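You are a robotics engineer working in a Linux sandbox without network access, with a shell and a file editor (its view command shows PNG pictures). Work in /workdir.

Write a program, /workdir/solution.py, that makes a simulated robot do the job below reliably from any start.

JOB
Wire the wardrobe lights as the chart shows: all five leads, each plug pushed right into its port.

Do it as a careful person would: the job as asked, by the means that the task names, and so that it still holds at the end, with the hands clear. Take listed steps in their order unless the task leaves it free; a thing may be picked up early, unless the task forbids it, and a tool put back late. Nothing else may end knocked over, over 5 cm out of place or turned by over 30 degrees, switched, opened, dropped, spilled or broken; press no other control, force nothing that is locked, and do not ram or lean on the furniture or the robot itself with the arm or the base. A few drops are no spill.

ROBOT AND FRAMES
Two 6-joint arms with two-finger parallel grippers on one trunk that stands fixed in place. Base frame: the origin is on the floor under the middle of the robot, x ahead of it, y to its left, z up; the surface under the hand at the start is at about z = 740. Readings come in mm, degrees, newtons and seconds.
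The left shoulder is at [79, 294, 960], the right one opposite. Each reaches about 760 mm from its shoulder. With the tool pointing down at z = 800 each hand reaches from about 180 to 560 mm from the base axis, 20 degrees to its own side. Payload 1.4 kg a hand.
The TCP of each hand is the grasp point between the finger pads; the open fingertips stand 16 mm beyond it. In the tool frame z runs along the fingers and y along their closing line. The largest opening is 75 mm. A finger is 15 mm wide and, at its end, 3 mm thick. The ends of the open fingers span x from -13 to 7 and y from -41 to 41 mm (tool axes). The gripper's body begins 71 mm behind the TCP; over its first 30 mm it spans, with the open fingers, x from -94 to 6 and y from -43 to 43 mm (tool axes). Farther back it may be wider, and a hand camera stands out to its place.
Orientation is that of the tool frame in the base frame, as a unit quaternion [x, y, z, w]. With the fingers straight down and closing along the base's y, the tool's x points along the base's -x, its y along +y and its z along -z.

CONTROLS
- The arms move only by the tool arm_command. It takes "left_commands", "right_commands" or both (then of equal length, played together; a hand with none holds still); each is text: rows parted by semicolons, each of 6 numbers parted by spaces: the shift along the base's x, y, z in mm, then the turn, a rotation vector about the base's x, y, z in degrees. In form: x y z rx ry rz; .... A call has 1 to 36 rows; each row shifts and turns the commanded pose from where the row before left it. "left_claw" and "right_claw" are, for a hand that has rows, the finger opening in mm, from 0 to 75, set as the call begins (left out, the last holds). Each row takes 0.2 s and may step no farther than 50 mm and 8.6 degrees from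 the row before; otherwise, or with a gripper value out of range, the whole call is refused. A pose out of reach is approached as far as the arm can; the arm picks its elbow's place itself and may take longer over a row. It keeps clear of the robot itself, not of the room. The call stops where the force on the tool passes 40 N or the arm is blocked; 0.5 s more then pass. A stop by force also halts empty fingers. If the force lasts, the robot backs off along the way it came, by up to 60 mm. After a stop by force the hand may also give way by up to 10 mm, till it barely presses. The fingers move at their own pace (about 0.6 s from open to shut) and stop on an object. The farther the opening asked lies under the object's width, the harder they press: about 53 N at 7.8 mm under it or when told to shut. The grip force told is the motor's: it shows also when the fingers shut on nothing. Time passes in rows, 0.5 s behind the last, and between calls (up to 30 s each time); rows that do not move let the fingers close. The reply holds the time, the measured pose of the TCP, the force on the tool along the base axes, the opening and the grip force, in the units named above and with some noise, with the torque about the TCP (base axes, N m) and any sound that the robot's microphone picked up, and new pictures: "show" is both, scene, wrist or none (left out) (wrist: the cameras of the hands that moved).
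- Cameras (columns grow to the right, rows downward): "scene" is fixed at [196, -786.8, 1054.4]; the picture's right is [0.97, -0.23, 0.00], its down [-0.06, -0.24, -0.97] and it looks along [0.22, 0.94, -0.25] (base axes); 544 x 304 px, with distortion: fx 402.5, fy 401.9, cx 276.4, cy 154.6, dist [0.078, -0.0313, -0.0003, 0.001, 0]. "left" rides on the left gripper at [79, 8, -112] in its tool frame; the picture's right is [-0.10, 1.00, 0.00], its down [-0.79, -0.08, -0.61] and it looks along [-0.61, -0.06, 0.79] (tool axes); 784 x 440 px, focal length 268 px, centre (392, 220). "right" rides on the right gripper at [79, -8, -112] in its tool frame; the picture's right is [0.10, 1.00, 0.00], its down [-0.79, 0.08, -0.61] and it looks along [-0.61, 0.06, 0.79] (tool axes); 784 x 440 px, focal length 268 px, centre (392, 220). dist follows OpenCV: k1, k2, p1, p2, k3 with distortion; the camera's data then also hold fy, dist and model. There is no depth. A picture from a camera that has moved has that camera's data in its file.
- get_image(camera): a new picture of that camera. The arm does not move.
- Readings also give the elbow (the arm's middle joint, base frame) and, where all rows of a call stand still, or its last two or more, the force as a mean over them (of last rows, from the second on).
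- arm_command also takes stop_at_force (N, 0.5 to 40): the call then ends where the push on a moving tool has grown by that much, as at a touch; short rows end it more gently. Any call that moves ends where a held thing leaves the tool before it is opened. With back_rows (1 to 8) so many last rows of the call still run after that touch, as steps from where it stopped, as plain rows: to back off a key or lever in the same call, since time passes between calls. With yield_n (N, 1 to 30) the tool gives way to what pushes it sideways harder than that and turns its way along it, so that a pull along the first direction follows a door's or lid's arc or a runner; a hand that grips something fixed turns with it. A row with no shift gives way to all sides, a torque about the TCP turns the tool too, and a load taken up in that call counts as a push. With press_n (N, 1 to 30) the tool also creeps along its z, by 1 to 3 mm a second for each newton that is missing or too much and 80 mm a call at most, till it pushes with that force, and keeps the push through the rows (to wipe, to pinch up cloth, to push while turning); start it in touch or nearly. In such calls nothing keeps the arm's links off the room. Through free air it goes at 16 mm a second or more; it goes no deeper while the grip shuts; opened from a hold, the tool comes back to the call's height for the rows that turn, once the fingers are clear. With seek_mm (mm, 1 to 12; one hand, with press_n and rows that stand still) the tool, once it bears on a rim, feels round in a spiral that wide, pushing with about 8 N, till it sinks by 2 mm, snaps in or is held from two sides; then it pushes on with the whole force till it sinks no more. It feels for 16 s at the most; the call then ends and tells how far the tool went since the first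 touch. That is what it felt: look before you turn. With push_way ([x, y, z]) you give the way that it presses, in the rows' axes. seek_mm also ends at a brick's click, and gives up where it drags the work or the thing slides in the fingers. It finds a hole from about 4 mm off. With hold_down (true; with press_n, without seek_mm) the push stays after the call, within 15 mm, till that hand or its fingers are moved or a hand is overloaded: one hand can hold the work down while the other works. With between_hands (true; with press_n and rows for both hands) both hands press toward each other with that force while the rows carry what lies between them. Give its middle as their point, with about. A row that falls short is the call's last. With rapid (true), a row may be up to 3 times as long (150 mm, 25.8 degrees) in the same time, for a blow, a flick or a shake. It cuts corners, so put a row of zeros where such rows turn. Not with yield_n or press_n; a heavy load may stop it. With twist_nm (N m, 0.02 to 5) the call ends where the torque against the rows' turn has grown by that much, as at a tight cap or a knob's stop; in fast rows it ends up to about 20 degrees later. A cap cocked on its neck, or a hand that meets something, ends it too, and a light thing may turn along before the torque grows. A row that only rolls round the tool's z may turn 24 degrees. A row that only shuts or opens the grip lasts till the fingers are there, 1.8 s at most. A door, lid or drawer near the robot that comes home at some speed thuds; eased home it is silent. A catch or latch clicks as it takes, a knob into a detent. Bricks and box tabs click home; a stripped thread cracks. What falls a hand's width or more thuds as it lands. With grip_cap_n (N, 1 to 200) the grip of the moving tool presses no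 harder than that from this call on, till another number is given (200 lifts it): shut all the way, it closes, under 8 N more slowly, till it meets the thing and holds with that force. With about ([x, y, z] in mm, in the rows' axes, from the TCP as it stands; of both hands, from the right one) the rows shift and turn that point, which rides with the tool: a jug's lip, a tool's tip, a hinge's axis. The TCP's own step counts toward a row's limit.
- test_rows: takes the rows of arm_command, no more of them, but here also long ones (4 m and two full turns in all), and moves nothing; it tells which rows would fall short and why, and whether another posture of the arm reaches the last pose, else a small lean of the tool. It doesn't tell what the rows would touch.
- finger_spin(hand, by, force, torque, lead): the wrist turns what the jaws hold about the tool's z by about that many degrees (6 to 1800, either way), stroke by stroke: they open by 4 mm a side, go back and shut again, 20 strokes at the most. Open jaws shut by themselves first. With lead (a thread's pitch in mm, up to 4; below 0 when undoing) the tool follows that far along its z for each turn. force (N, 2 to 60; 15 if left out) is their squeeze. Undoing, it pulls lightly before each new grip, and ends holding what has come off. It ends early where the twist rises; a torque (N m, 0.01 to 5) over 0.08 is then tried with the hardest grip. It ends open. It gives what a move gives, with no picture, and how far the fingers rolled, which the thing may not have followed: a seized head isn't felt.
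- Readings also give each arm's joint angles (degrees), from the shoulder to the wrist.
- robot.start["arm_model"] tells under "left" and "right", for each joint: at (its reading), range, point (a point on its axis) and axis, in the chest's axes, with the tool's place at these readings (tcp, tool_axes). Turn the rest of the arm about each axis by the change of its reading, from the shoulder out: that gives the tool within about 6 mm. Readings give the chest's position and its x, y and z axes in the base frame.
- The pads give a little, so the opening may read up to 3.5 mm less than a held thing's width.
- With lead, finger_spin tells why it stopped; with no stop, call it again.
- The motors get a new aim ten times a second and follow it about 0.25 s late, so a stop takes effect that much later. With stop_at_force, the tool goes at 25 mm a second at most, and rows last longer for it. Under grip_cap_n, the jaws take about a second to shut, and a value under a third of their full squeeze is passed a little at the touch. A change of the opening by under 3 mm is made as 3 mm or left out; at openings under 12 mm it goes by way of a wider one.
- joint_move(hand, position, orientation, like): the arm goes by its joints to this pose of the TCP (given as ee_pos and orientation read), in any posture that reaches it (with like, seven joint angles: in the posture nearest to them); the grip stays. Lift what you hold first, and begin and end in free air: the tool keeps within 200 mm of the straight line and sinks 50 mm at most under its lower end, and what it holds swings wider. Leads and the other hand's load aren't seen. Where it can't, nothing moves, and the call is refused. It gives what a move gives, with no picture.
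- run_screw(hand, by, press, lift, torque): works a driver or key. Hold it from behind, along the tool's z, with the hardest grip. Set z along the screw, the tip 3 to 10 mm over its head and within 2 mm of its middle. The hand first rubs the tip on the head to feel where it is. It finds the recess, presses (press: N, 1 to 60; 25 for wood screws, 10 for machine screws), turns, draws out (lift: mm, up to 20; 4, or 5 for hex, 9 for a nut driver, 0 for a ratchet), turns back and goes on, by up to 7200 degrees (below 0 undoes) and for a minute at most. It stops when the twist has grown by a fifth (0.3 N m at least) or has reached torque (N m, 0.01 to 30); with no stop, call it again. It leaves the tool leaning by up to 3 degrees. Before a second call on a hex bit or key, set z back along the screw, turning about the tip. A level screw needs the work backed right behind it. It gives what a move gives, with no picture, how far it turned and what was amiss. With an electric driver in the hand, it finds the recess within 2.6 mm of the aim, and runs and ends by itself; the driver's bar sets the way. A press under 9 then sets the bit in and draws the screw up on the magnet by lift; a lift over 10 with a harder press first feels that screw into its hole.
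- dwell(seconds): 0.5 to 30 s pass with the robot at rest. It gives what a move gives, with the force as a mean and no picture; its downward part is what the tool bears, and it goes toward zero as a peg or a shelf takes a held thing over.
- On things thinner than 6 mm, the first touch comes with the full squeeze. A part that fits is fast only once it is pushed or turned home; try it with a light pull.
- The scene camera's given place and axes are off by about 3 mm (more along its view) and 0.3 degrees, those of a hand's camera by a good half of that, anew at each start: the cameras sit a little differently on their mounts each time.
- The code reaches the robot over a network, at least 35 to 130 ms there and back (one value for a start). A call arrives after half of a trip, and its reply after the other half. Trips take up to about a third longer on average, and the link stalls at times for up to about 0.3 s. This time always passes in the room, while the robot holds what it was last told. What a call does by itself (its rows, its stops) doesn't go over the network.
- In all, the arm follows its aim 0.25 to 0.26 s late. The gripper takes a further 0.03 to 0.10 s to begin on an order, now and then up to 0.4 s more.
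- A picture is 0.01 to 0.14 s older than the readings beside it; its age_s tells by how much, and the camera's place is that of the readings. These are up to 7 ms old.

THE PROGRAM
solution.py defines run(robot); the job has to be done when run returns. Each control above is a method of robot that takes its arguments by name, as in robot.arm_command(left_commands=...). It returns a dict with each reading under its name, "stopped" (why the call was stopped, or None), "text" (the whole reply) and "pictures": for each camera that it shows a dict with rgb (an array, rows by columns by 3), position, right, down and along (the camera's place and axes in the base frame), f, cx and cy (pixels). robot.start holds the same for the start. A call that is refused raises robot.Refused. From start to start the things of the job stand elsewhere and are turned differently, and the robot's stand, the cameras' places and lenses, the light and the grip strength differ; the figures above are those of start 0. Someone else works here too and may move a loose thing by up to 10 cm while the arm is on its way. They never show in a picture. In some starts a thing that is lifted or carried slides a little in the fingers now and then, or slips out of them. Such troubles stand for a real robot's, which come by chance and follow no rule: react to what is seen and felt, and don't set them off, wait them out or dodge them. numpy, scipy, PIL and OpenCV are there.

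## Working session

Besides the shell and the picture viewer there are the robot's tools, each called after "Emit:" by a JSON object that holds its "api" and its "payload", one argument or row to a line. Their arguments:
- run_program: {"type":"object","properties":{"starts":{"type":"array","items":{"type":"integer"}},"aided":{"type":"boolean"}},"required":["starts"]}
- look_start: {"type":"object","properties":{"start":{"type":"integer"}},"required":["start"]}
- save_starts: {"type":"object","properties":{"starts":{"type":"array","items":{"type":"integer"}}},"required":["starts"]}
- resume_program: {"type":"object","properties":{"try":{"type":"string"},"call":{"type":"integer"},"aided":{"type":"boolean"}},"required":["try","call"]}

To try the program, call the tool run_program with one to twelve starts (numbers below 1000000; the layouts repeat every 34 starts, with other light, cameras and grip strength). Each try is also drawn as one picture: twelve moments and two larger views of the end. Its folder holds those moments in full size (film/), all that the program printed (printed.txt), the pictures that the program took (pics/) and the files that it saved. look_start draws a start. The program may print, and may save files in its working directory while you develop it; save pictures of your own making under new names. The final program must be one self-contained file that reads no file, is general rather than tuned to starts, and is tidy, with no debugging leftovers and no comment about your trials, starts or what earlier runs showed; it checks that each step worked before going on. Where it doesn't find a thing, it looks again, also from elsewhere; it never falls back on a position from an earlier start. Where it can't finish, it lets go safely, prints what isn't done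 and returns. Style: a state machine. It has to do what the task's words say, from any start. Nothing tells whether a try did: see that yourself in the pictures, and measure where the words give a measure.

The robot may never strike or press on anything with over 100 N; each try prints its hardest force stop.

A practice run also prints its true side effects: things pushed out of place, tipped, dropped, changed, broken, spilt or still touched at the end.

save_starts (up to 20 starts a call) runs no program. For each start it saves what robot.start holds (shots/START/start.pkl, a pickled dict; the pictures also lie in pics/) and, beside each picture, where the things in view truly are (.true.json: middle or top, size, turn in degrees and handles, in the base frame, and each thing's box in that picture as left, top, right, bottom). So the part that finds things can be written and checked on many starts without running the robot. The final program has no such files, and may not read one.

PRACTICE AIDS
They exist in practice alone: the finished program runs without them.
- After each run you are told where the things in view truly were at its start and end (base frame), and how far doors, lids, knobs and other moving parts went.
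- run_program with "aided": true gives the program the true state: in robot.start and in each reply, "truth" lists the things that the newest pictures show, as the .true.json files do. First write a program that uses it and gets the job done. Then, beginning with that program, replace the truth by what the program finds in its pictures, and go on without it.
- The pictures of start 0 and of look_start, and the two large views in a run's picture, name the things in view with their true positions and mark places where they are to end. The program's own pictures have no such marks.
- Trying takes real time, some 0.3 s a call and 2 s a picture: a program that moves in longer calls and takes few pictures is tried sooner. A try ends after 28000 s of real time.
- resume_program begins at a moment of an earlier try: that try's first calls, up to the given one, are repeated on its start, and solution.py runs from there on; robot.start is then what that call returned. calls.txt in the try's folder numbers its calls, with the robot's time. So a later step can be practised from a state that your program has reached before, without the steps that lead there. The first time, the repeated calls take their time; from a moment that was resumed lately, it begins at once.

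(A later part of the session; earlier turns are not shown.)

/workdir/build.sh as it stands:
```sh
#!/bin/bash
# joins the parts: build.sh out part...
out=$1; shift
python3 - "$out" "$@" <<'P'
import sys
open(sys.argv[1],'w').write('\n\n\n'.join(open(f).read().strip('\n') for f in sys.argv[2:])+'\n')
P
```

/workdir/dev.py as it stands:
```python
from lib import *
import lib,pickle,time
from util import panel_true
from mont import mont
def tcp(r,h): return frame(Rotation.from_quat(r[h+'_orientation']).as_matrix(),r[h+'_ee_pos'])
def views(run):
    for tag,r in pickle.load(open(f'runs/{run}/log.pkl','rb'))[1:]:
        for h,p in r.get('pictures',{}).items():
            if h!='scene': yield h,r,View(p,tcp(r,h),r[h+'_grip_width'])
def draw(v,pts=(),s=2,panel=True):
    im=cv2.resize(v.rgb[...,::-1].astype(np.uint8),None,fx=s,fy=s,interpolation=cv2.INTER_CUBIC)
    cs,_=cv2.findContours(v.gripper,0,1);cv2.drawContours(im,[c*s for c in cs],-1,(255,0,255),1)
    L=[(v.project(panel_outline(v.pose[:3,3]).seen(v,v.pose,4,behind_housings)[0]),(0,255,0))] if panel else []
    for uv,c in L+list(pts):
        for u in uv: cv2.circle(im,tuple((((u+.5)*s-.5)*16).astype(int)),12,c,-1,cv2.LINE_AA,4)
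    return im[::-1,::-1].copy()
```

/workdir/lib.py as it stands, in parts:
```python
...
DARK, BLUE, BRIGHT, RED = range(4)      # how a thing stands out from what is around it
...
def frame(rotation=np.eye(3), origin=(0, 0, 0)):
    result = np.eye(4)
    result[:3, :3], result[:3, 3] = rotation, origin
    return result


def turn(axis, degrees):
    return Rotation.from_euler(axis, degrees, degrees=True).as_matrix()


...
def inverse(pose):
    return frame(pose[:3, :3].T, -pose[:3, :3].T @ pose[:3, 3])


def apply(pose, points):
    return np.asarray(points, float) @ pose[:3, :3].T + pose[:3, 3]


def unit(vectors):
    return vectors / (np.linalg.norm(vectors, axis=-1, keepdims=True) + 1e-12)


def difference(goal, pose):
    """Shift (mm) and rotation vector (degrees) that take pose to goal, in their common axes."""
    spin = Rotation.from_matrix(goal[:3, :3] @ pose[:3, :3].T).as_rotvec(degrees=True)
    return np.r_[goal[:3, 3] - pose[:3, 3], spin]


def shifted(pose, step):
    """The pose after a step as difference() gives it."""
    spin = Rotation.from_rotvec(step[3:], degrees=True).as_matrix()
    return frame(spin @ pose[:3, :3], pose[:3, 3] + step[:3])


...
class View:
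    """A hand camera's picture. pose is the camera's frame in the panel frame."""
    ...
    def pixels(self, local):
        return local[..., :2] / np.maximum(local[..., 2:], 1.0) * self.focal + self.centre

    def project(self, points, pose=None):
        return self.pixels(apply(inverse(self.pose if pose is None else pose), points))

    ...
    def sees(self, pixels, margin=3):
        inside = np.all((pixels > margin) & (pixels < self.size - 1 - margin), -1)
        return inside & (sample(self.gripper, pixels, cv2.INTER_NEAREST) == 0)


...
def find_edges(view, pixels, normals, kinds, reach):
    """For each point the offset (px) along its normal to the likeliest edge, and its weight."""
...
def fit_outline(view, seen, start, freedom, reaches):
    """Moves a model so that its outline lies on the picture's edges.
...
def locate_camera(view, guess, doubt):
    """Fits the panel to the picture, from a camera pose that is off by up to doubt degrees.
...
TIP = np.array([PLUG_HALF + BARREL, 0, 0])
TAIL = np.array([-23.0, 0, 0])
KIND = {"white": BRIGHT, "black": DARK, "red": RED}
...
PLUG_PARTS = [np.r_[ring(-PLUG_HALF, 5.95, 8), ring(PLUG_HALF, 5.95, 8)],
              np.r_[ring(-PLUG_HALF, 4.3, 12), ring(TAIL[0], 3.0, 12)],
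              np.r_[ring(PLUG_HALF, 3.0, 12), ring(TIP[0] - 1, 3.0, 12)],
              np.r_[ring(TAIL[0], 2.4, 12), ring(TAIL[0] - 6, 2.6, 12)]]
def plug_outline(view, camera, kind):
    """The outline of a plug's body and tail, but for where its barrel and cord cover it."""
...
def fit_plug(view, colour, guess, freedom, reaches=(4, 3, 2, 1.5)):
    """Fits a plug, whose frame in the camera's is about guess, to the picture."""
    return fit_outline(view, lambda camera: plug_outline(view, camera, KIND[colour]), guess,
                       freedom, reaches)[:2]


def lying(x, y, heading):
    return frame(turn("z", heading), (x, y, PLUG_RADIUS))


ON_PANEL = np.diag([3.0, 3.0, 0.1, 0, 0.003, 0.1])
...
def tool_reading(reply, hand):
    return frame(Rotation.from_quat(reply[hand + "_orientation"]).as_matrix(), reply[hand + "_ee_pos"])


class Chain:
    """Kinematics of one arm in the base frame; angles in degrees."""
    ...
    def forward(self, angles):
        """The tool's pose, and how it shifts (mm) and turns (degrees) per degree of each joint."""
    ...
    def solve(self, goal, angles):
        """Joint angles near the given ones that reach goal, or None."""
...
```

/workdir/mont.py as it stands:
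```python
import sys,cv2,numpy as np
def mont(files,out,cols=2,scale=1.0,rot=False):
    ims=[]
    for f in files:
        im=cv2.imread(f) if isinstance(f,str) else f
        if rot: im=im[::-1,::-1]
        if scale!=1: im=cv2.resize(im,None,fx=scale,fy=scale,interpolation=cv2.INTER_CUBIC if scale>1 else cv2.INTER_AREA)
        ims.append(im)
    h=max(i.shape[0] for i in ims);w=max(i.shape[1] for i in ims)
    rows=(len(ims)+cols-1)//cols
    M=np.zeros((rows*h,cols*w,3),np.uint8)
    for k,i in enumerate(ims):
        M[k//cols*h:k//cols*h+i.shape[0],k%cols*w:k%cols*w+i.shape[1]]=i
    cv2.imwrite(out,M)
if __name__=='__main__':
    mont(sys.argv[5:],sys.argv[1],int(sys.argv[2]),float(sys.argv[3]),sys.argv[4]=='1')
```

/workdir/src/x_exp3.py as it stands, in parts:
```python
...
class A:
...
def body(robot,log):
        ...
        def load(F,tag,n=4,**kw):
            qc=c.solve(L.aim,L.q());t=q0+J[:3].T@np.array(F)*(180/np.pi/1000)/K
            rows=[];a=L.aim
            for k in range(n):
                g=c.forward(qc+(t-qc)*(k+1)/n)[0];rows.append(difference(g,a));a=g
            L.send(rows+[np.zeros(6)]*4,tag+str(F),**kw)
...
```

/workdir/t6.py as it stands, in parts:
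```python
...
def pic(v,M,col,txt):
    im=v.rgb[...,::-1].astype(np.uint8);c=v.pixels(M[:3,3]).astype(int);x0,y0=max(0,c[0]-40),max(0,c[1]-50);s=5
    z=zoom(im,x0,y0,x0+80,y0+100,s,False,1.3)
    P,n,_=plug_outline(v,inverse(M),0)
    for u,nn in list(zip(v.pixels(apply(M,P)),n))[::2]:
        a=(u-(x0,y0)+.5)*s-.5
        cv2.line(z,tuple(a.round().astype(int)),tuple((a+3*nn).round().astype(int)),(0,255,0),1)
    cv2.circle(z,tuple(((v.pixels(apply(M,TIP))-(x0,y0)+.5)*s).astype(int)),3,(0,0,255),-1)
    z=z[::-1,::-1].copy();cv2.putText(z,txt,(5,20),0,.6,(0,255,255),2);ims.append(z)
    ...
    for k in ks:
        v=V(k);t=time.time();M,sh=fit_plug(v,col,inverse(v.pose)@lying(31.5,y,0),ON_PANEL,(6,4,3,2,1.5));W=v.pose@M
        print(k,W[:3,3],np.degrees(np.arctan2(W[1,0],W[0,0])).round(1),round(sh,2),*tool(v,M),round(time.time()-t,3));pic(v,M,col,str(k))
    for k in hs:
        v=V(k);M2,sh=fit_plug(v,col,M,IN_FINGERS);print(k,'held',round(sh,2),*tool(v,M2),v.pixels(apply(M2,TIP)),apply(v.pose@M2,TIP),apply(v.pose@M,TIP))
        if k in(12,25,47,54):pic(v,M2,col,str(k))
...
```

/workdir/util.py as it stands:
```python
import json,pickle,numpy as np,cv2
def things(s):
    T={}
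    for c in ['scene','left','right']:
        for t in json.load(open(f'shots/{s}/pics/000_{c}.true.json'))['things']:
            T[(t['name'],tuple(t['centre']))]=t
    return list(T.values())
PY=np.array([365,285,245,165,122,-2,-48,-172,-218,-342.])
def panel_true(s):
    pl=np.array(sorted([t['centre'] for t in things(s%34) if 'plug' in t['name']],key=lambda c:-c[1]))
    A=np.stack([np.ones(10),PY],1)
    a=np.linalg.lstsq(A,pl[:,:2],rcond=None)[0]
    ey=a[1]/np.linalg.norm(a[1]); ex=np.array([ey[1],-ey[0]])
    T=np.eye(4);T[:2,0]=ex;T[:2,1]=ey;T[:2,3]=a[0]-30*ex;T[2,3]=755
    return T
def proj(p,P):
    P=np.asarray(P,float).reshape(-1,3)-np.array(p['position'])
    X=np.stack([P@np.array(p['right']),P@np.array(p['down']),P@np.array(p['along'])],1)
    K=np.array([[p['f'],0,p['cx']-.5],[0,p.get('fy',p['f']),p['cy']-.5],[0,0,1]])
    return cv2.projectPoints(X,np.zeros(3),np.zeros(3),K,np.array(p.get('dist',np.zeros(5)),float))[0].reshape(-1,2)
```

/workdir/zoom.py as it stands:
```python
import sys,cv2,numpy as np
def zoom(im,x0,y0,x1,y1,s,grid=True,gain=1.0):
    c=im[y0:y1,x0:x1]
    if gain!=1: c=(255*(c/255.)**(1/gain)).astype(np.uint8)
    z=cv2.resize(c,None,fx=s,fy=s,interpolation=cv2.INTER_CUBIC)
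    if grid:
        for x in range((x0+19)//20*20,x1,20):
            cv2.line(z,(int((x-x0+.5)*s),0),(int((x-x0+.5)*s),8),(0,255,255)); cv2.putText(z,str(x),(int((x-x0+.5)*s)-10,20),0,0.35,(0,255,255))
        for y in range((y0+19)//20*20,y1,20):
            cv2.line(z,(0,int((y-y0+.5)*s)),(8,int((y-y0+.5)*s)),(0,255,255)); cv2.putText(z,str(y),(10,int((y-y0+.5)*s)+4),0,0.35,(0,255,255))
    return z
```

View /workdir/v/a.png

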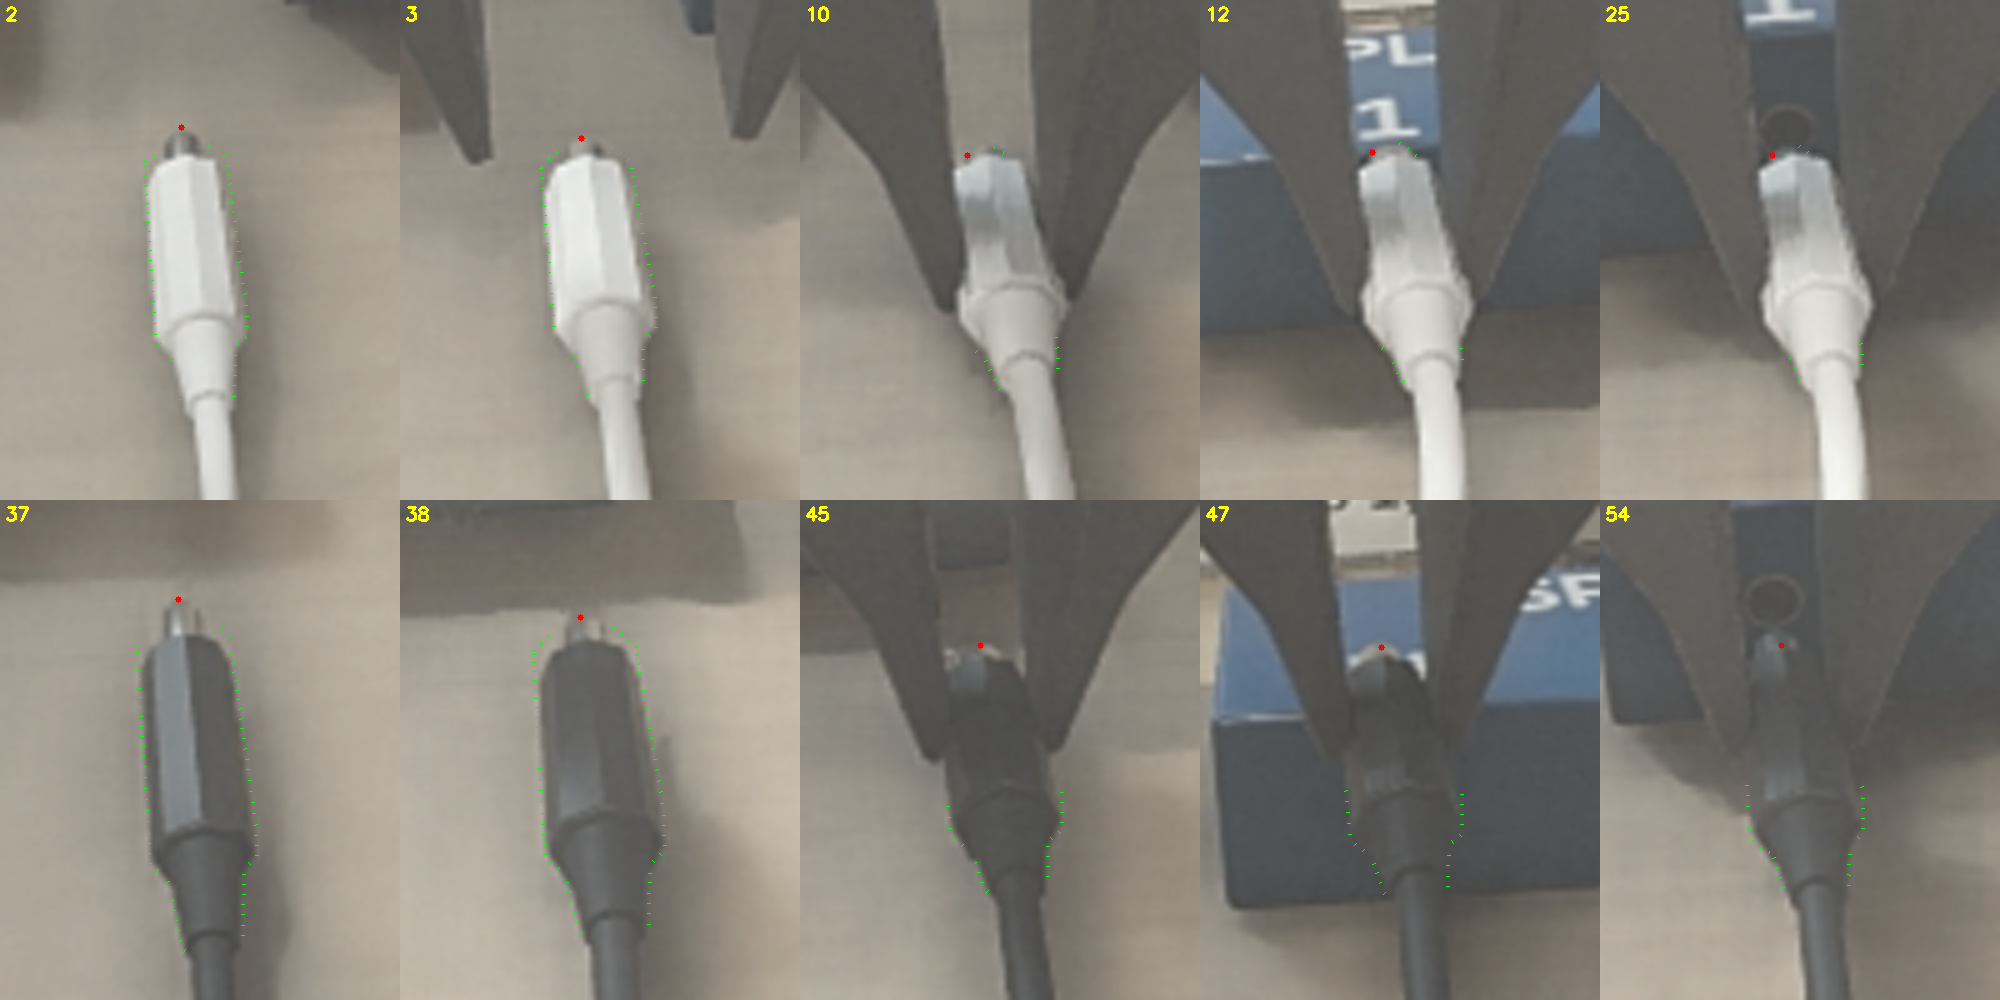

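```bash
cd /workdir && python3 - <<'E'
from util import *
for t in things(0):
    if 'plug' in t['name'] or 'panel' in t['name']: print(t)
E
cat > t7.py <<'E'
from dev import *
from zoom import zoom
from util import PY
import pickle
V=pickle.load(open('V.pkl','rb')) if 0 else None
inst=[]
cols=['red']*2+['black']*2+['white']*6
for run,s in(('005_start0',0),('005_start1',1),('005_start14',14),('004_start0',0)):
    P=panel_true(s)
    for h,r,v in views(run):
        v.pose,sh=locate_camera(v,inverse(P)@v.read,7)
        if sh<.45: continue
        for y,c in zip(PY,cols):
            M=inverse(v.pose)@lying(32,y,0)
            if 0<M[2,3]<230 and np.linalg.norm(M[:3,3])<260 and v.sees(v.pixels(apply(M,[TIP,TAIL,(0,0,0)]))).all(): inst.append((v,c,M,y,run))
print(len(inst))
inst.sort(key=lambda i:i[2][2,3])
ims=[]
for v,c,M,y,run in inst[:24]:
    u=v.pixels(M[:3,3]).astype(int);x0,y0=max(0,u[0]-35),max(0,u[1]-40)
    ims.append(zoom(v.rgb[...,::-1].astype(np.uint8),x0,y0,x0+70,y0+80,5,False,1.2)[::-1,::-1]);print(run,c,y,M[:3,3].round())
mont(ims,'v/a.png',6)
for v,*_ in inst: v.rgb=v.rgb.astype(np.uint8)
pickle.dump(inst,open('inst.pkl','wb'))
E
python3 t7.py
```

```text
{'name': 'red barrel plug', 'centre': [379.0, 390.0, 760.0], 'size': [11.0, 11.0, 45.0], 'yaw': -90.0, 'tilt': 90, 'foot_top_z': [755.0, 766.0], 'box': [654, 211, 677, 234]}
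{'name': 'red barrel plug', 'centre': [379.0, 310.0, 760.0], 'size': [11.0, 11.0, 45.0], 'yaw': -90.0, 'tilt': 90, 'foot_top_z': [755.0, 766.0], 'box': [612, 205, 632, 228]}
{'name': 'black barrel plug', 'centre': [379.0, 270.0, 760.0], 'size': [11.0, 11.0, 45.0], 'yaw': -90.0, 'tilt': 90, 'foot_top_z': [755.0, 766.0], 'box': [590, 202, 609, 225]}
{'name': 'black barrel plug', 'centre': [378.0, 190.0, 760.0], 'size': [11.0, 11.0, 45.0], 'yaw': -90.0, 'tilt': 90, 'foot_top_z': [755.0, 766.0], 'box': [545, 194, 562, 219]}
{'name': 'white barrel plug', 'centre': [378.0, 147.0, 760.0], 'size': [11.0, 11.0, 45.0], 'yaw': -90.0, 'tilt': 90, 'foot_top_z': [755.0, 766.0], 'box': [521, 191, 536, 215]}
{'name': 'white barrel plug', 'centre': [377.0, 23.0, 760.0], 'size': [11.0, 11.0, 45.0], 'yaw': -90.0, 'tilt': 90, 'foot_top_z': [755.0, 766.0], 'box': [447, 180, 459, 205]}
{'name': 'white barrel plug', 'centre': [377.0, -23.0, 760.0], 'size': [11.0, 11.0, 45.0], 'yaw': -90.0, 'tilt': 90, 'foot_top_z': [755.0, 766.0], 'box': [419, 175, 429, 201]}
{'name': 'white barrel plug', 'centre': [376.0, -147.0, 760.0], 'size': [11.0, 11.0, 45.0], 'yaw': -90.0, 'tilt': 90, 'foot_top_z': [755.0, 766.0], 'box': [339, 163, 347, 190]}
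{'name': 'white barrel plug', 'centre': [376.0, -193.0, 760.0], 'size': [11.0, 11.0, 45.0], 'yaw': -90.0, 'tilt': 90, 'foot_top_z': [755.0, 766.0], 'box': [308, 158, 316, 186]}
{'name': 'white barrel plug', 'centre': [375.0, -317.0, 760.0], 'size': [11.0, 11.0, 45.0], 'yaw': -90.0, 'tilt': 90, 'foot_top_z': [755.0, 766.0], 'box': [220, 146, 232, 175]}
{'name': 'wardrobe light panel', 'centre': [347.0, 26.0, 763.0], 'size': [800.0, 320.0, 47.0], 'yaw': -90.0, 'tilt': 0, 'foot_top_z': [740.0, 787.0], 'box': [142, 0, 784, 283]}
153
005_start14 white -172.0 [ 51. -53. 112.]
005_start1 black 245.0 [ 22. -62. 114.]
005_start0 black 245.0 [ 24. -60. 116.]
005_start0 white -172.0 [ 62. -57. 116.]
005_start14 black 245.0 [ 23. -53. 116.]
005_start14 red 365.0 [ 62. -58. 119.]
005_start0 black 165.0 [-26. -60. 121.]
005_start0 black 165.0 [138. -62. 121.]
005_start14 black 165.0 [ 37. -52. 122.]
005_start14 white -172.0 [-145.  -68.  122.]
005_start0 white -342.0 [-95. -64. 123.]
005_start14 black 165.0 [-27. -60. 123.]
005_start1 white 122.0 [ 97. -68. 123.]
005_start1 black 165.0 [-25. -63. 123.]
005_start1 black 165.0 [ 80. -67. 124.]
005_start1 white -218.0 [ 10. -59. 124.]
005_start0 white 122.0 [ 95. -60. 124.]
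005_start1 white -172.0 [-142.  -69.  124.]
005_start14 black 165.0 [ 35. -55. 125.]
005_start14 black 165.0 [ 37. -63. 125.]
005_start0 black 165.0 [ 78. -60. 125.]
005_start1 red 285.0 [ 79. -67. 126.]
005_start1 white -48.0 [-18. -60. 126.]
005_start1 white -2.0 [ 28. -56. 127.]
```

View /workdir/v/a.png

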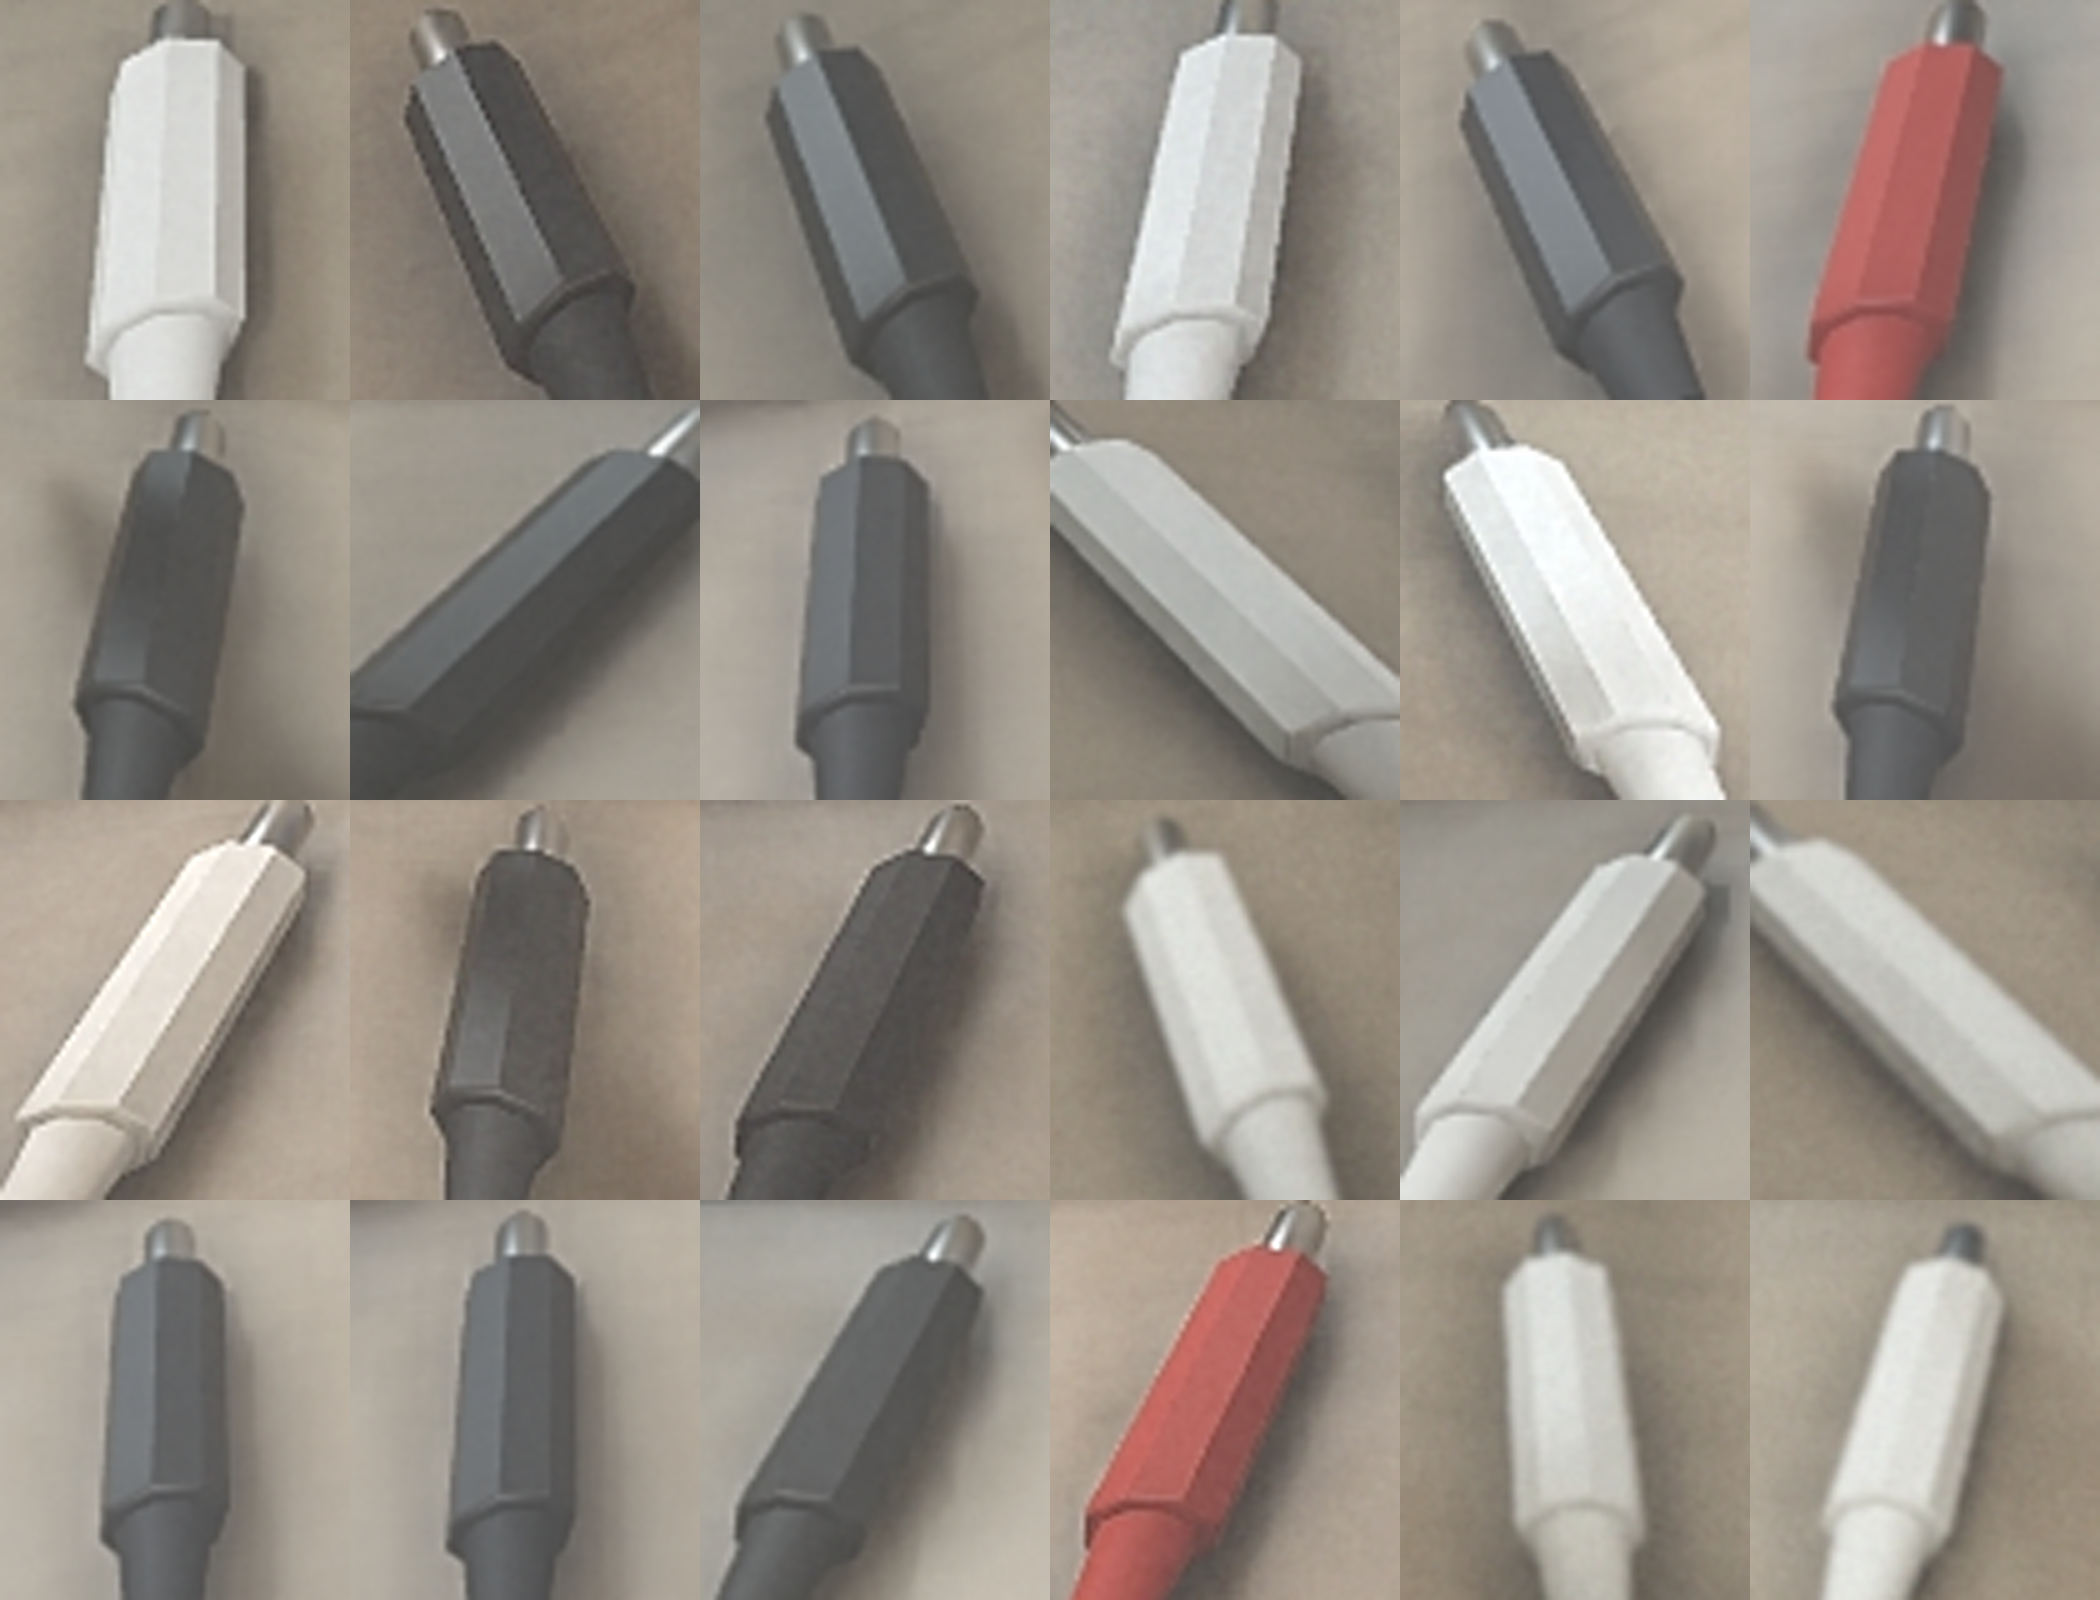

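```bash
cd /workdir && cat > t8.py <<'E'
from dev import *
np.set_printoptions(suppress=True,linewidth=200,precision=2)
inst=pickle.load(open('inst.pkl','rb'))[:70]
def rg(x,r,n): a=np.arange(n)*2*np.pi/n; return np.c_[np.full(n,x),r*np.cos(a),r*np.sin(a)]
def setp(p,n):
    R,H,r1,r2,tl,Z=p
    lib.PLUG_PARTS[:]=[np.r_[rg(-H,R,n),rg(H,R,n)],np.r_[rg(-H,r1,12),rg(-H-tl,r2,12)],np.r_[rg(H,3,12),rg(H+8,3,12)],np.r_[rg(-H-tl,2.4,12),rg(-H-tl-6,2.6,12)]]
def cost(p,n,out=None):
    setp(p,n);tot=[]
    for v,c,M,y,run in inst:
        M2,sh=fit_plug(v,c,M@frame(origin=(.5,0,p[5]-5.5)),ON_PANEL,(4,2,1.5))
        P,nn,k=plug_outline(v,inverse(M2),KIND[c]);o,w=find_edges(v,v.pixels(apply(M2,P)),nn,k,1.5)
        tot.append(np.sum(w*o**2/(1+o**2))/np.sum(w))
        if out is not None: W=v.pose@M2;out.append([W[0,3],W[1,3]-y,np.degrees(np.arctan2(W[1,0],W[0,0])),sh,['white','black','red'].index(c)])
    return np.mean(tot)
for n in (8,16):
    p=np.array([5.5,13,4.3,3,10,5.5]);d=np.array([.15,.3,.2,.2,.6,.4])
    for it in range(3):
        for i in range(5):
            e=np.eye(6)[i]*d;a,b,c=[cost(p+k*e,n) for k in(-1,0,1)]
            p+=e*np.clip((a-c)/(2*max(a-2*b+c,1e-5)),-1.5,1.5)
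        print(n,p,b)
    o=[];cost(p,n,o);o=np.array(o)
    for c in range(3): print(c,o[o[:,4]==c].mean(0),o[o[:,4]==c].std(0))
E
time python3 t8.py
```

```text
8 [ 5.49 12.55  4.    2.7   9.89  5.5 ] 0.06290940210472831
8 [ 5.49 12.55  4.16  2.69  9.76  5.5 ] 0.05889540876358746
8 [ 5.49 12.53  4.17  2.71  9.67  5.5 ] 0.05835661803281798
0 [31.48 -0.01 -0.01  0.84  0.  ] [0.21 0.62 0.26 0.09 0.  ]
1 [31.5   0.1  -0.02  0.77  1.  ] [0.24 0.55 0.15 0.06 0.  ]
2 [31.8   0.28 -0.07  0.82  2.  ] [0.14 0.19 0.31 0.03 0.  ]
16 [ 5.39 12.55  4.    2.7   9.95  5.5 ] 0.09561537527695285
16 [ 5.38 12.42  4.18  2.71  9.84  5.5 ] 0.08814717474260533
16 [ 5.39 12.35  4.19  2.73  9.77  5.5 ] 0.08565049776266125
0 [31.5  -0.02 -0.04  0.85  0.  ] [0.23 0.61 0.47 0.08 0.  ]
1 [31.51  0.09 -0.05  0.77  1.  ] [0.24 0.53 0.29 0.06 0.  ]
2 [31.89  0.35 -0.    0.82  2.  ] [0.2  0.18 0.41 0.02 0.  ]
real	0m35.493s
user	0m34.881s
sys	0m0.373s
```

```bash
cd /workdir && cat > src/25_plug.py <<'E'
# Plug frame: x along the plug to its tip, origin in the middle of its eight-sided body.
PLUG_RADIUS, PLUG_HALF, BARREL = 5.5, 12.5, 10.0
TIP = np.array([PLUG_HALF + BARREL, 0, 0])
TAIL = -TIP
KIND = {"white": BRIGHT, "black": DARK, "red": RED}


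def ring(x, radius, corners):
    angle = np.arange(corners) * 2 * np.pi / corners
    return np.c_[np.full(corners, x), radius * np.cos(angle), radius * np.sin(angle)]


PLUG_PARTS = [np.r_[ring(-PLUG_HALF, PLUG_RADIUS, 8), ring(PLUG_HALF, PLUG_RADIUS, 8)],
              np.r_[ring(-PLUG_HALF, 4.2, 12), ring(TAIL[0], 2.7, 12)],
              np.r_[ring(TAIL[0], 2.4, 12), ring(TAIL[0] - 6, 2.6, 12)]]


def plug_outline(view, camera, kind, held):
    """The outline of a plug's body and tail, but for where its cord or the fingers cover it."""
    hulls, corners = [], []
    for part in PLUG_PARTS:
        pixels = view.project(part, camera).astype(np.float32)
        order = cv2.convexHull(pixels, returnPoints=False)[:, 0]
        hulls.append(pixels[order])
        corners.append(part[order])
    points, normals = [], []
    for index in (0, 1):
        hull, solid = hulls[index], corners[index]
        sides = np.roll(hull, -1, 0) - hull
        lengths = np.linalg.norm(sides, axis=1)
        places = np.arange(0, lengths.sum() - 0.01, 0.7)
        side = np.searchsorted(np.cumsum(lengths), places, "right")
        share = ((np.cumsum(lengths)[side] - places) / lengths[side])[:, None]
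        found = share * solid[side] + (1 - share) * np.roll(solid, -1, 0)[side]
        pixels = view.project(found, camera)
        if held:
            keep = (np.abs(found[:, 1]) < 3.6) | (found[:, 0] < 1 - PLUG_HALF)
        else:
            keep = view.sees(pixels)
        for other in hulls[:index] + hulls[index + 1:]:
            outward = unit(np.roll(other, -1, 0) - other)[:, ::-1] * (1, -1)
            keep &= np.max(np.sum((pixels[:, None] - other) * outward, 2), 1) > 0.5
        points.append(found[keep])
        normals.append((unit(sides[side])[:, ::-1] * (1, -1))[keep])
    points = np.concatenate(points)
    return points, np.concatenate(normals), np.full(len(points), kind)


def fit_plug(view, colour, guess, freedom, held=False, reaches=(4, 3, 2, 1.5)):
    """Fits a plug, whose frame in the camera's is about guess, to the picture."""
    def seen(camera):
        return plug_outline(view, camera, KIND[colour], held)

    return fit_outline(view, seen, guess, freedom, reaches)[:2]


def lying(x, y, heading):
    return frame(turn("z", heading), (x, y, PLUG_RADIUS))


ON_PANEL = np.diag([3.0, 3.0, 0.1, 0, 0.003, 0.1])
IN_FINGERS = np.diag([3.0, 0.3, 3.0, 0, 0.1, 0.015])
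E
./build.sh lib.py src/10_geom.py src/20_vision.py src/25_plug.py src/30_chain.py
sed -i 's/plug_outline(v,inverse(M),0)/plug_outline(v,inverse(M),0,int(txt) not in(2,3,37,38))/; s/ON_PANEL,(6,4,3,2,1.5)/ON_PANEL,k==ks[-1],(6,4,3,2,1.5)/; s/M,IN_FINGERS)/M,IN_FINGERS,True)/' t6.py; python3 t6.py
```

```text
2 [ 31.52 122.39   5.5 ] -0.0 0.66 [24.57  3.47 67.61  4.35  3.3  77.47] [ 1.86  0.99 -0.44] 0.009
3 [ 31.62 122.37   5.5 ] 0.3 0.7 [  8.07   1.9   33.7  -12.35   1.92  43.16] [ 0.88 -0.13  0.03] 0.009
10 [ 33.16 119.77   5.5 ] 0.7 0.84 [ -1.04  -0.29  13.85 -21.37  -0.05  23.49] [0.27 0.36 0.61] 0.007
12 held 0.91 [ -1.11  -0.09  13.59 -21.56   0.17  22.96] [ 0.27 -0.37  0.66] [393.82 213.9 ] [65.31 41.92 43.33] [65.57 41.99 42.89]
19 held 0.92 [ -1.16  -0.33  13.85 -21.59  -0.14  23.28] [ 0.28 -0.22  0.47] [393.87 213.87] [86.59 38.84 17.64] [86.72 38.89 17.29]
25 held 0.92 [ -1.17  -0.2   13.67 -21.61   0.01  23.08] [ 0.18 -0.28  0.52] [393.87 213.89] [85.23 40.44 16.27] [85.37 40.49 15.92]
26 held 0.92 [ -1.22  -0.06  13.86 -21.67   0.2   23.25] [ 0.29 -0.32  0.66] [393.88 213.87] [85.1  41.28 16.42] [85.22 41.33 16.09]
33 held 0.92 [ -1.09  -0.03  13.95 -21.6    0.15  23.21] [ 0.22 -0.7   0.47] [393.85 213.98] [91.9  40.55 17.37] [91.89 40.63 17.02]
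37 [ 31.29 165.4    5.49] 0.1 0.8 [44.4   1.7  51.54 24.63  1.09 62.26] [ 0.11  3.45 -1.54] 0.009
38 [ 31.26 165.61   5.49] -0.0 0.82 [30.17  1.91 21.2  10.56  1.31 32.23] [ 0.5   4.35 -1.55] 0.009
45 [ 31.32 165.22   5.49] 0.3 0.73 [  6.24  -0.66  12.61 -13.87  -0.9   22.7 ] [ 0.93  1.63 -0.62] 0.006
47 held 0.28 [  6.3   -0.27  13.04 -13.77  -0.49  23.22] [ 0.95  1.89 -0.57] [391.75 203.61] [80.61 80.42 44.  ] [80.47 80.36 44.33]
54 held 0.6 [  6.92  -0.31  12.7  -13.49  -0.54  22.17] [ 1.05 -0.12 -0.59] [391.55 204.45] [81.77 80.13 15.22] [82.29 80.18 14.6 ]
60 held 0.51 [  6.83  -0.81  12.49 -13.58  -1.02  21.97] [ 1.04 -0.09 -0.53] [391.58 204.7 ] [87.37 85.42 15.57] [88.04 85.46 14.69]
```

View /workdir/v/a.png

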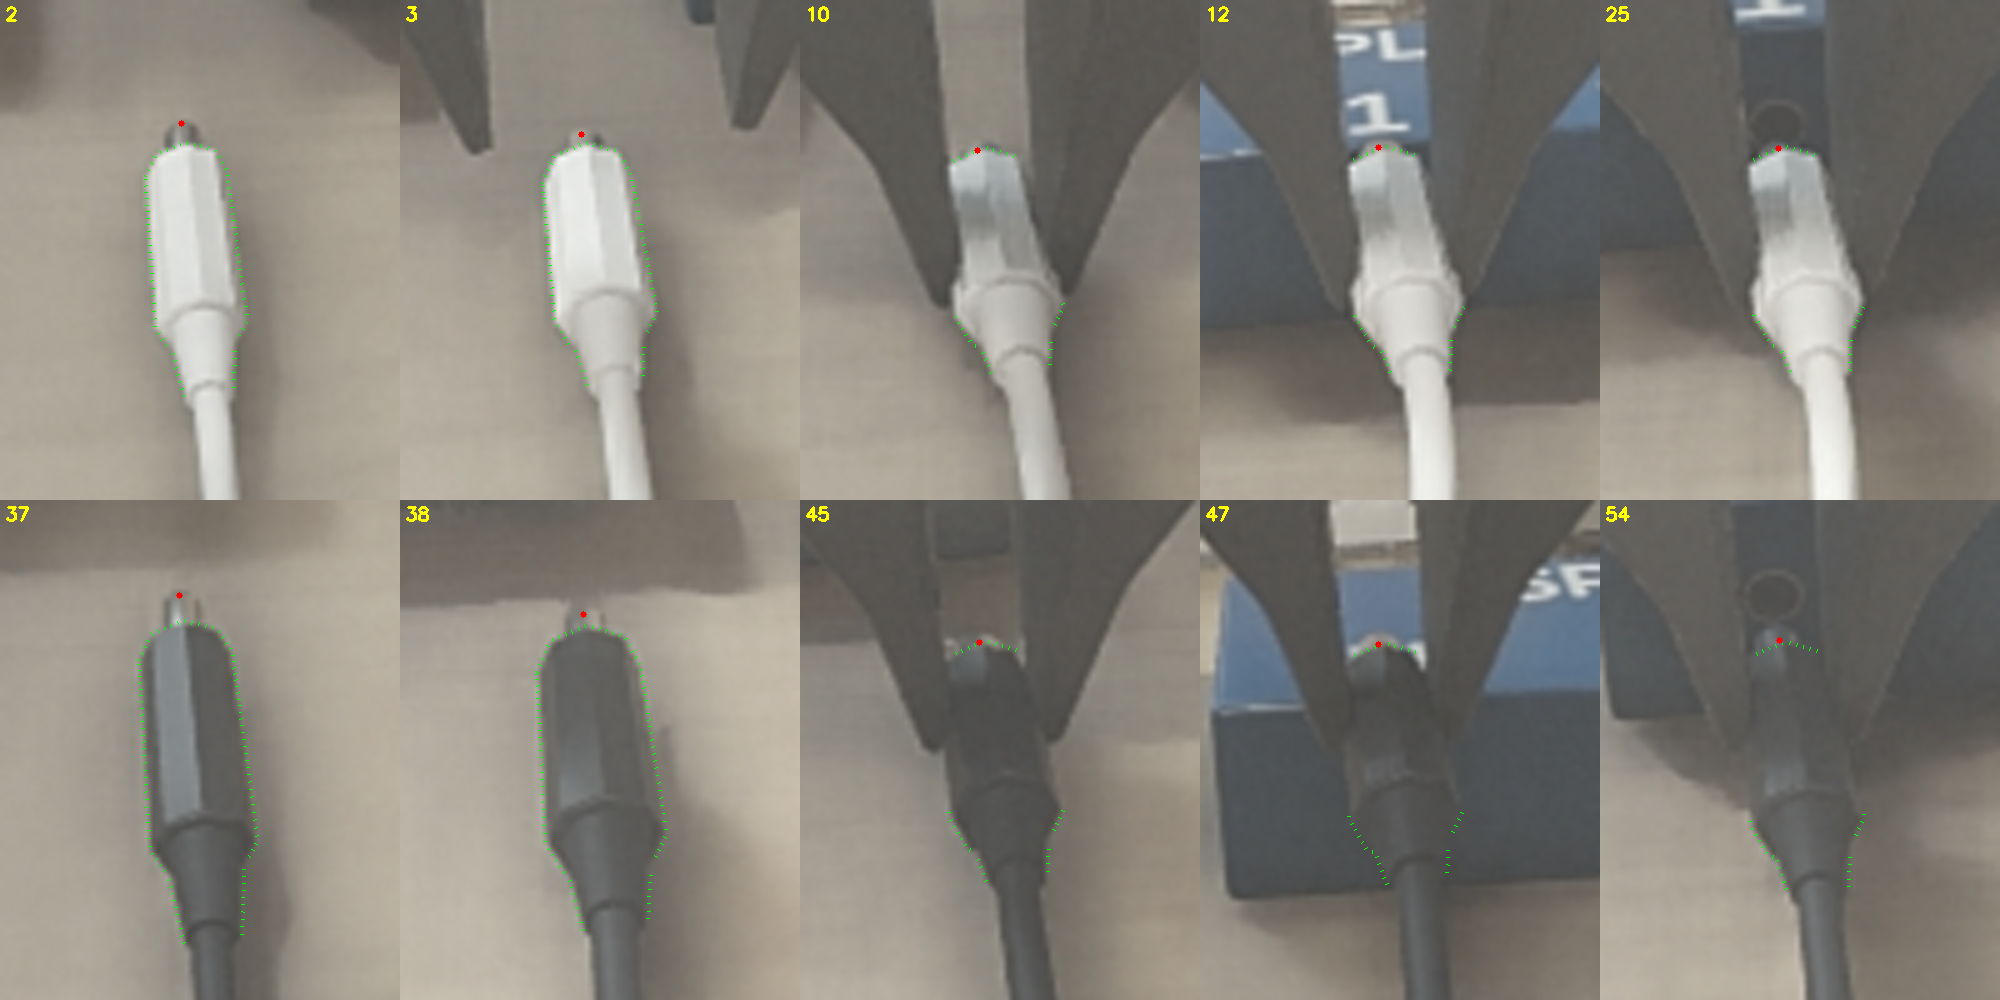

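```bash
cd /workdir && cat > src/x_base.py <<'E'
import pickle
np.set_printoptions(suppress=True,linewidth=200,precision=1)
DOWN=np.diag([-1.,1,-1])
K=np.array([1.35,1.4,1.35,.22,.22,.22])
H=np.array([.35,.9,.6,.5,.55,.42])
GRIP=np.array([2,0,11.])
def hand_pose(point,tilt=20,yaw=0,grip=GRIP):
    R=turn('z',yaw)@turn('y',-tilt)@DOWN
    return frame(R,np.array(point)-R@grip)
class A:
    def __init__(s,robot,hand,P,log):
        s.robot,s.hand,s.P,s.log=robot,hand,P,log;s.r=robot.start;s.held=None
        s.chain=Chain(robot.start,hand);s.read=tool_reading(s.r,hand);s.aim=s.read.copy();s.err=np.zeros(6);s.doubt=7
    def true(s): return inverse(s.P)@shifted(s.read,s.err)
    def q(s): return np.array(s.r[s.hand+'_joint angles'])[s.chain.moving]
    def tip(s): return apply(s.true()@s.held,TIP)
    def send(s,rows,tag='',**kw):
        if 'claw' in kw: kw[s.hand+'_claw']=kw.pop('claw')
        kw[s.hand+'_commands']=';'.join(' '.join('%.3f'%v for v in r) for r in rows)
        s.r=r=s.robot.arm_command(**kw)
        for row in rows: s.aim=shifted(s.aim,np.array(row,float))
        s.read=tool_reading(r,s.hand);extra={}
        if r['stopped']: s.aim=s.read.copy()
        pre=s.tip() if s.held is not None else None
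        if s.hand in r.get('pictures',{}):
            s.v=v=View(r['pictures'][s.hand],s.read,r[s.hand+'_grip_width'])
            v.pose,sh=locate_camera(v,s.true()@v.mount,s.doubt);s.doubt=3
            s.err=difference(s.P@v.pose@inverse(v.mount),s.read);extra=dict(pose=v.pose,share=sh)
        s.log.append((dict(tag=tag,hand=s.hand,aim=s.aim,true=s.true(),held=s.held,**extra),dict(r)))
        new=[l for l in r['text'].split('\n') if l.strip() and not l.startswith(('left_','right_','chest','t:','pictures','stops so far')) and 'joints allow' not in l]
        T=s.true()
        if s.held is None: pos=('G',apply(T,GRIP))
        else: pos=('tip',s.tip(),'pre',pre,'rot',Rotation.from_matrix((T@s.held)[:3,:3]).as_rotvec(degrees=True))
        print(len(s.log)-1,tag,'t',r['t'],*pos,'F',np.array(r.get(s.hand+'_mean force',r[s.hand+'_force'])),'w',r[s.hand+'_grip_width'],round(extra.get('share',0),2),new or '',file=OUT,flush=True)
        return r
    def go(s,goal,tag='',speed=25,rest=2,rel=False,**kw):
        g=shifted(s.P@goal,-s.err);d=difference(g,s.read if rel else s.aim)
        n=int(max(1,np.ceil(np.linalg.norm(d[:3])/speed),np.ceil(np.linalg.norm(d[3:])/6)))
        return s.send([d/n]*n+[np.zeros(6)]*rest,tag,**kw)
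    def qof(s,goal): return s.chain.solve(shifted(s.P@goal,-s.err),s.q())
    def load(s,q,F,point):
        T,J=s.chain.forward(q);F=s.P[:3,:3]@F
        return (J[:3].T@F*(180/np.pi)+J[3:].T@np.cross(T[:3,:3]@point,F))/1000/K
    def play(s,qs,tag='',rest=2,**kw):
        rows=[];a=s.aim
        for q in qs:
            g=s.chain.forward(q)[0];rows.append(difference(g,a));a=g
        return s.send(rows+[np.zeros(6)]*rest,tag,**kw)
    def ramp(s,t,n):
        qc=s.chain.solve(s.aim,s.q());return [qc+(t-qc)*(k+1)/n for k in range(n)]
    def settle(s,goal,tag='',n=3,**kw):
        q=s.qof(goal)
        return s.play(s.ramp(q,n)+[q+a*H for a in(1.6,-1.45,1.3,-1.15,1,-.85,.7,-.5,.3,0)],tag,**kw)
def run(robot):
    global OUT
    OUT=open('out.txt','w')
    log=[({},dict(robot.start))]
    try: body(robot,log)
    finally: pickle.dump(log,open('log.pkl','wb'))
def panel_of(robot):
    pl=np.array(sorted([t['centre'] for t in robot.start['truth'] if 'plug' in t['name']],key=lambda c:-c[1]))
    ey=unit(pl[0]-pl[-1]);R=np.stack([np.cross(ey,(0,0,1)),ey,(0,0,1)],1)
    return frame(R,pl[0]-R@(30,365,5))
def pick(L,y,col,tilt=20):
    L.go(hand_pose((27,y,45),tilt),'above',claw=28,show='wrist')
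    M,sh=fit_plug(L.v,col,inverse(L.v.pose)@lying(31.5,y,0),ON_PANEL,False,(8,6,4,3,2,1.5));W=L.v.pose@M
    print('plug',W[:3,3],round(sh,2),file=OUT)
    yaw=np.degrees(np.arctan2(W[1,0],W[0,0]));g=apply(W,(-3.5,0,0))
    L.settle(hand_pose(g+(0,0,12),tilt,yaw),'near',show='wrist')
    L.go(hand_pose(g+(0,0,-.5),tilt,yaw),'down',rel=True,speed=4)
    L.send([np.zeros(6)]*4,'shut',claw=0,show='wrist')
    M,sh=fit_plug(L.v,col,inverse(L.v.pose)@W,ON_PANEL,True,(6,4,3,2,1.5))
    L.held=L.v.mount@M
    print('held',L.held[:3,3],round(sh,2),file=OUT)
    L.go(frame(origin=(-3,0,28))@L.true(),'lift')
def at(L,x,y,z): return frame(origin=(x-TIP[0],y,z))@inverse(L.held)
E
cat > src/x_exp4.py <<'E'
def body(robot,log):
    P=panel_of(robot)
    L,R=A(robot,'left',P,log),A(robot,'right',P,log)
    R.go(hand_pose((-60,-330,200)))
    for y,port,col in[(122,40,'white'),(165,80,'black')]:
        pick(L,y,col)
        L.go(at(L,70,port,32),'carry')
        L.settle(at(L,80,port,17),'front',show='wrist')
        tip=apply(L.held,TIP)
        for dy,dz in([(4,0),(0,3.5),(0,-3),(-2,0),(0,0)] if port==40 else [(0,0)]):
            L.settle(at(L,86,port+dy,17+dz),f'front{dy,dz}',show='wrist')
            q=L.qof(at(L,90,port+dy,17+dz))
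            L.play(L.ramp(q+L.load(q,(3,0,0),tip),4),'touch',show='wrist')
            L.play(L.ramp(q+L.load(q,(6,0,0),tip),3),'6N',show='wrist')
        if L.tip()[0]<91.5:
            for k in range(4):
                q=L.qof(at(L,90,port,17));J=L.chain.forward(q)[1];qs=[]
                for i in range(24):
                    a=i*np.pi/4;rad=1+2*np.sin(i*np.pi/24)
                    dq=np.linalg.solve(J,np.r_[P[:3,:3]@(0,np.cos(a),np.sin(a)),0,0,0]);dv=np.linalg.solve(J,np.r_[P[:3,:3]@(0,-np.sin(a),np.cos(a)),0,0,0])
                    qs.append(q+rad*dq+H*np.sign(dv)+L.load(q,(3,-np.sin(a),np.cos(a)),tip))
                L.play(qs+[q+L.load(q,(4,0,0),tip)],'search',show='wrist')
                if L.tip()[0]>91.5: break
        for F in(8,11,14,17,20,23,26):
            q=L.qof(at(L,min(100,L.tip()[0]+1),port,17))
            r=L.play(L.ramp(q+L.load(q,(F,0,0),tip),3),f'push{F}',show='wrist')
            if r['stopped'] or L.tip()[0]>99.3 and F>=14: break
        L.play(L.ramp(L.qof(at(L,L.tip()[0],port,17)),8),'unload',show='wrist')
        L.send([np.zeros(6)]*3,'open',claw=24,show='wrist');L.held=None
        L.go(frame(origin=(-8,0,40))@L.true(),'up',speed=10,show='wrist')
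E
./build.sh solution.py lib.py src/x_base.py src/x_exp4.py
```

```text
(no output)
```

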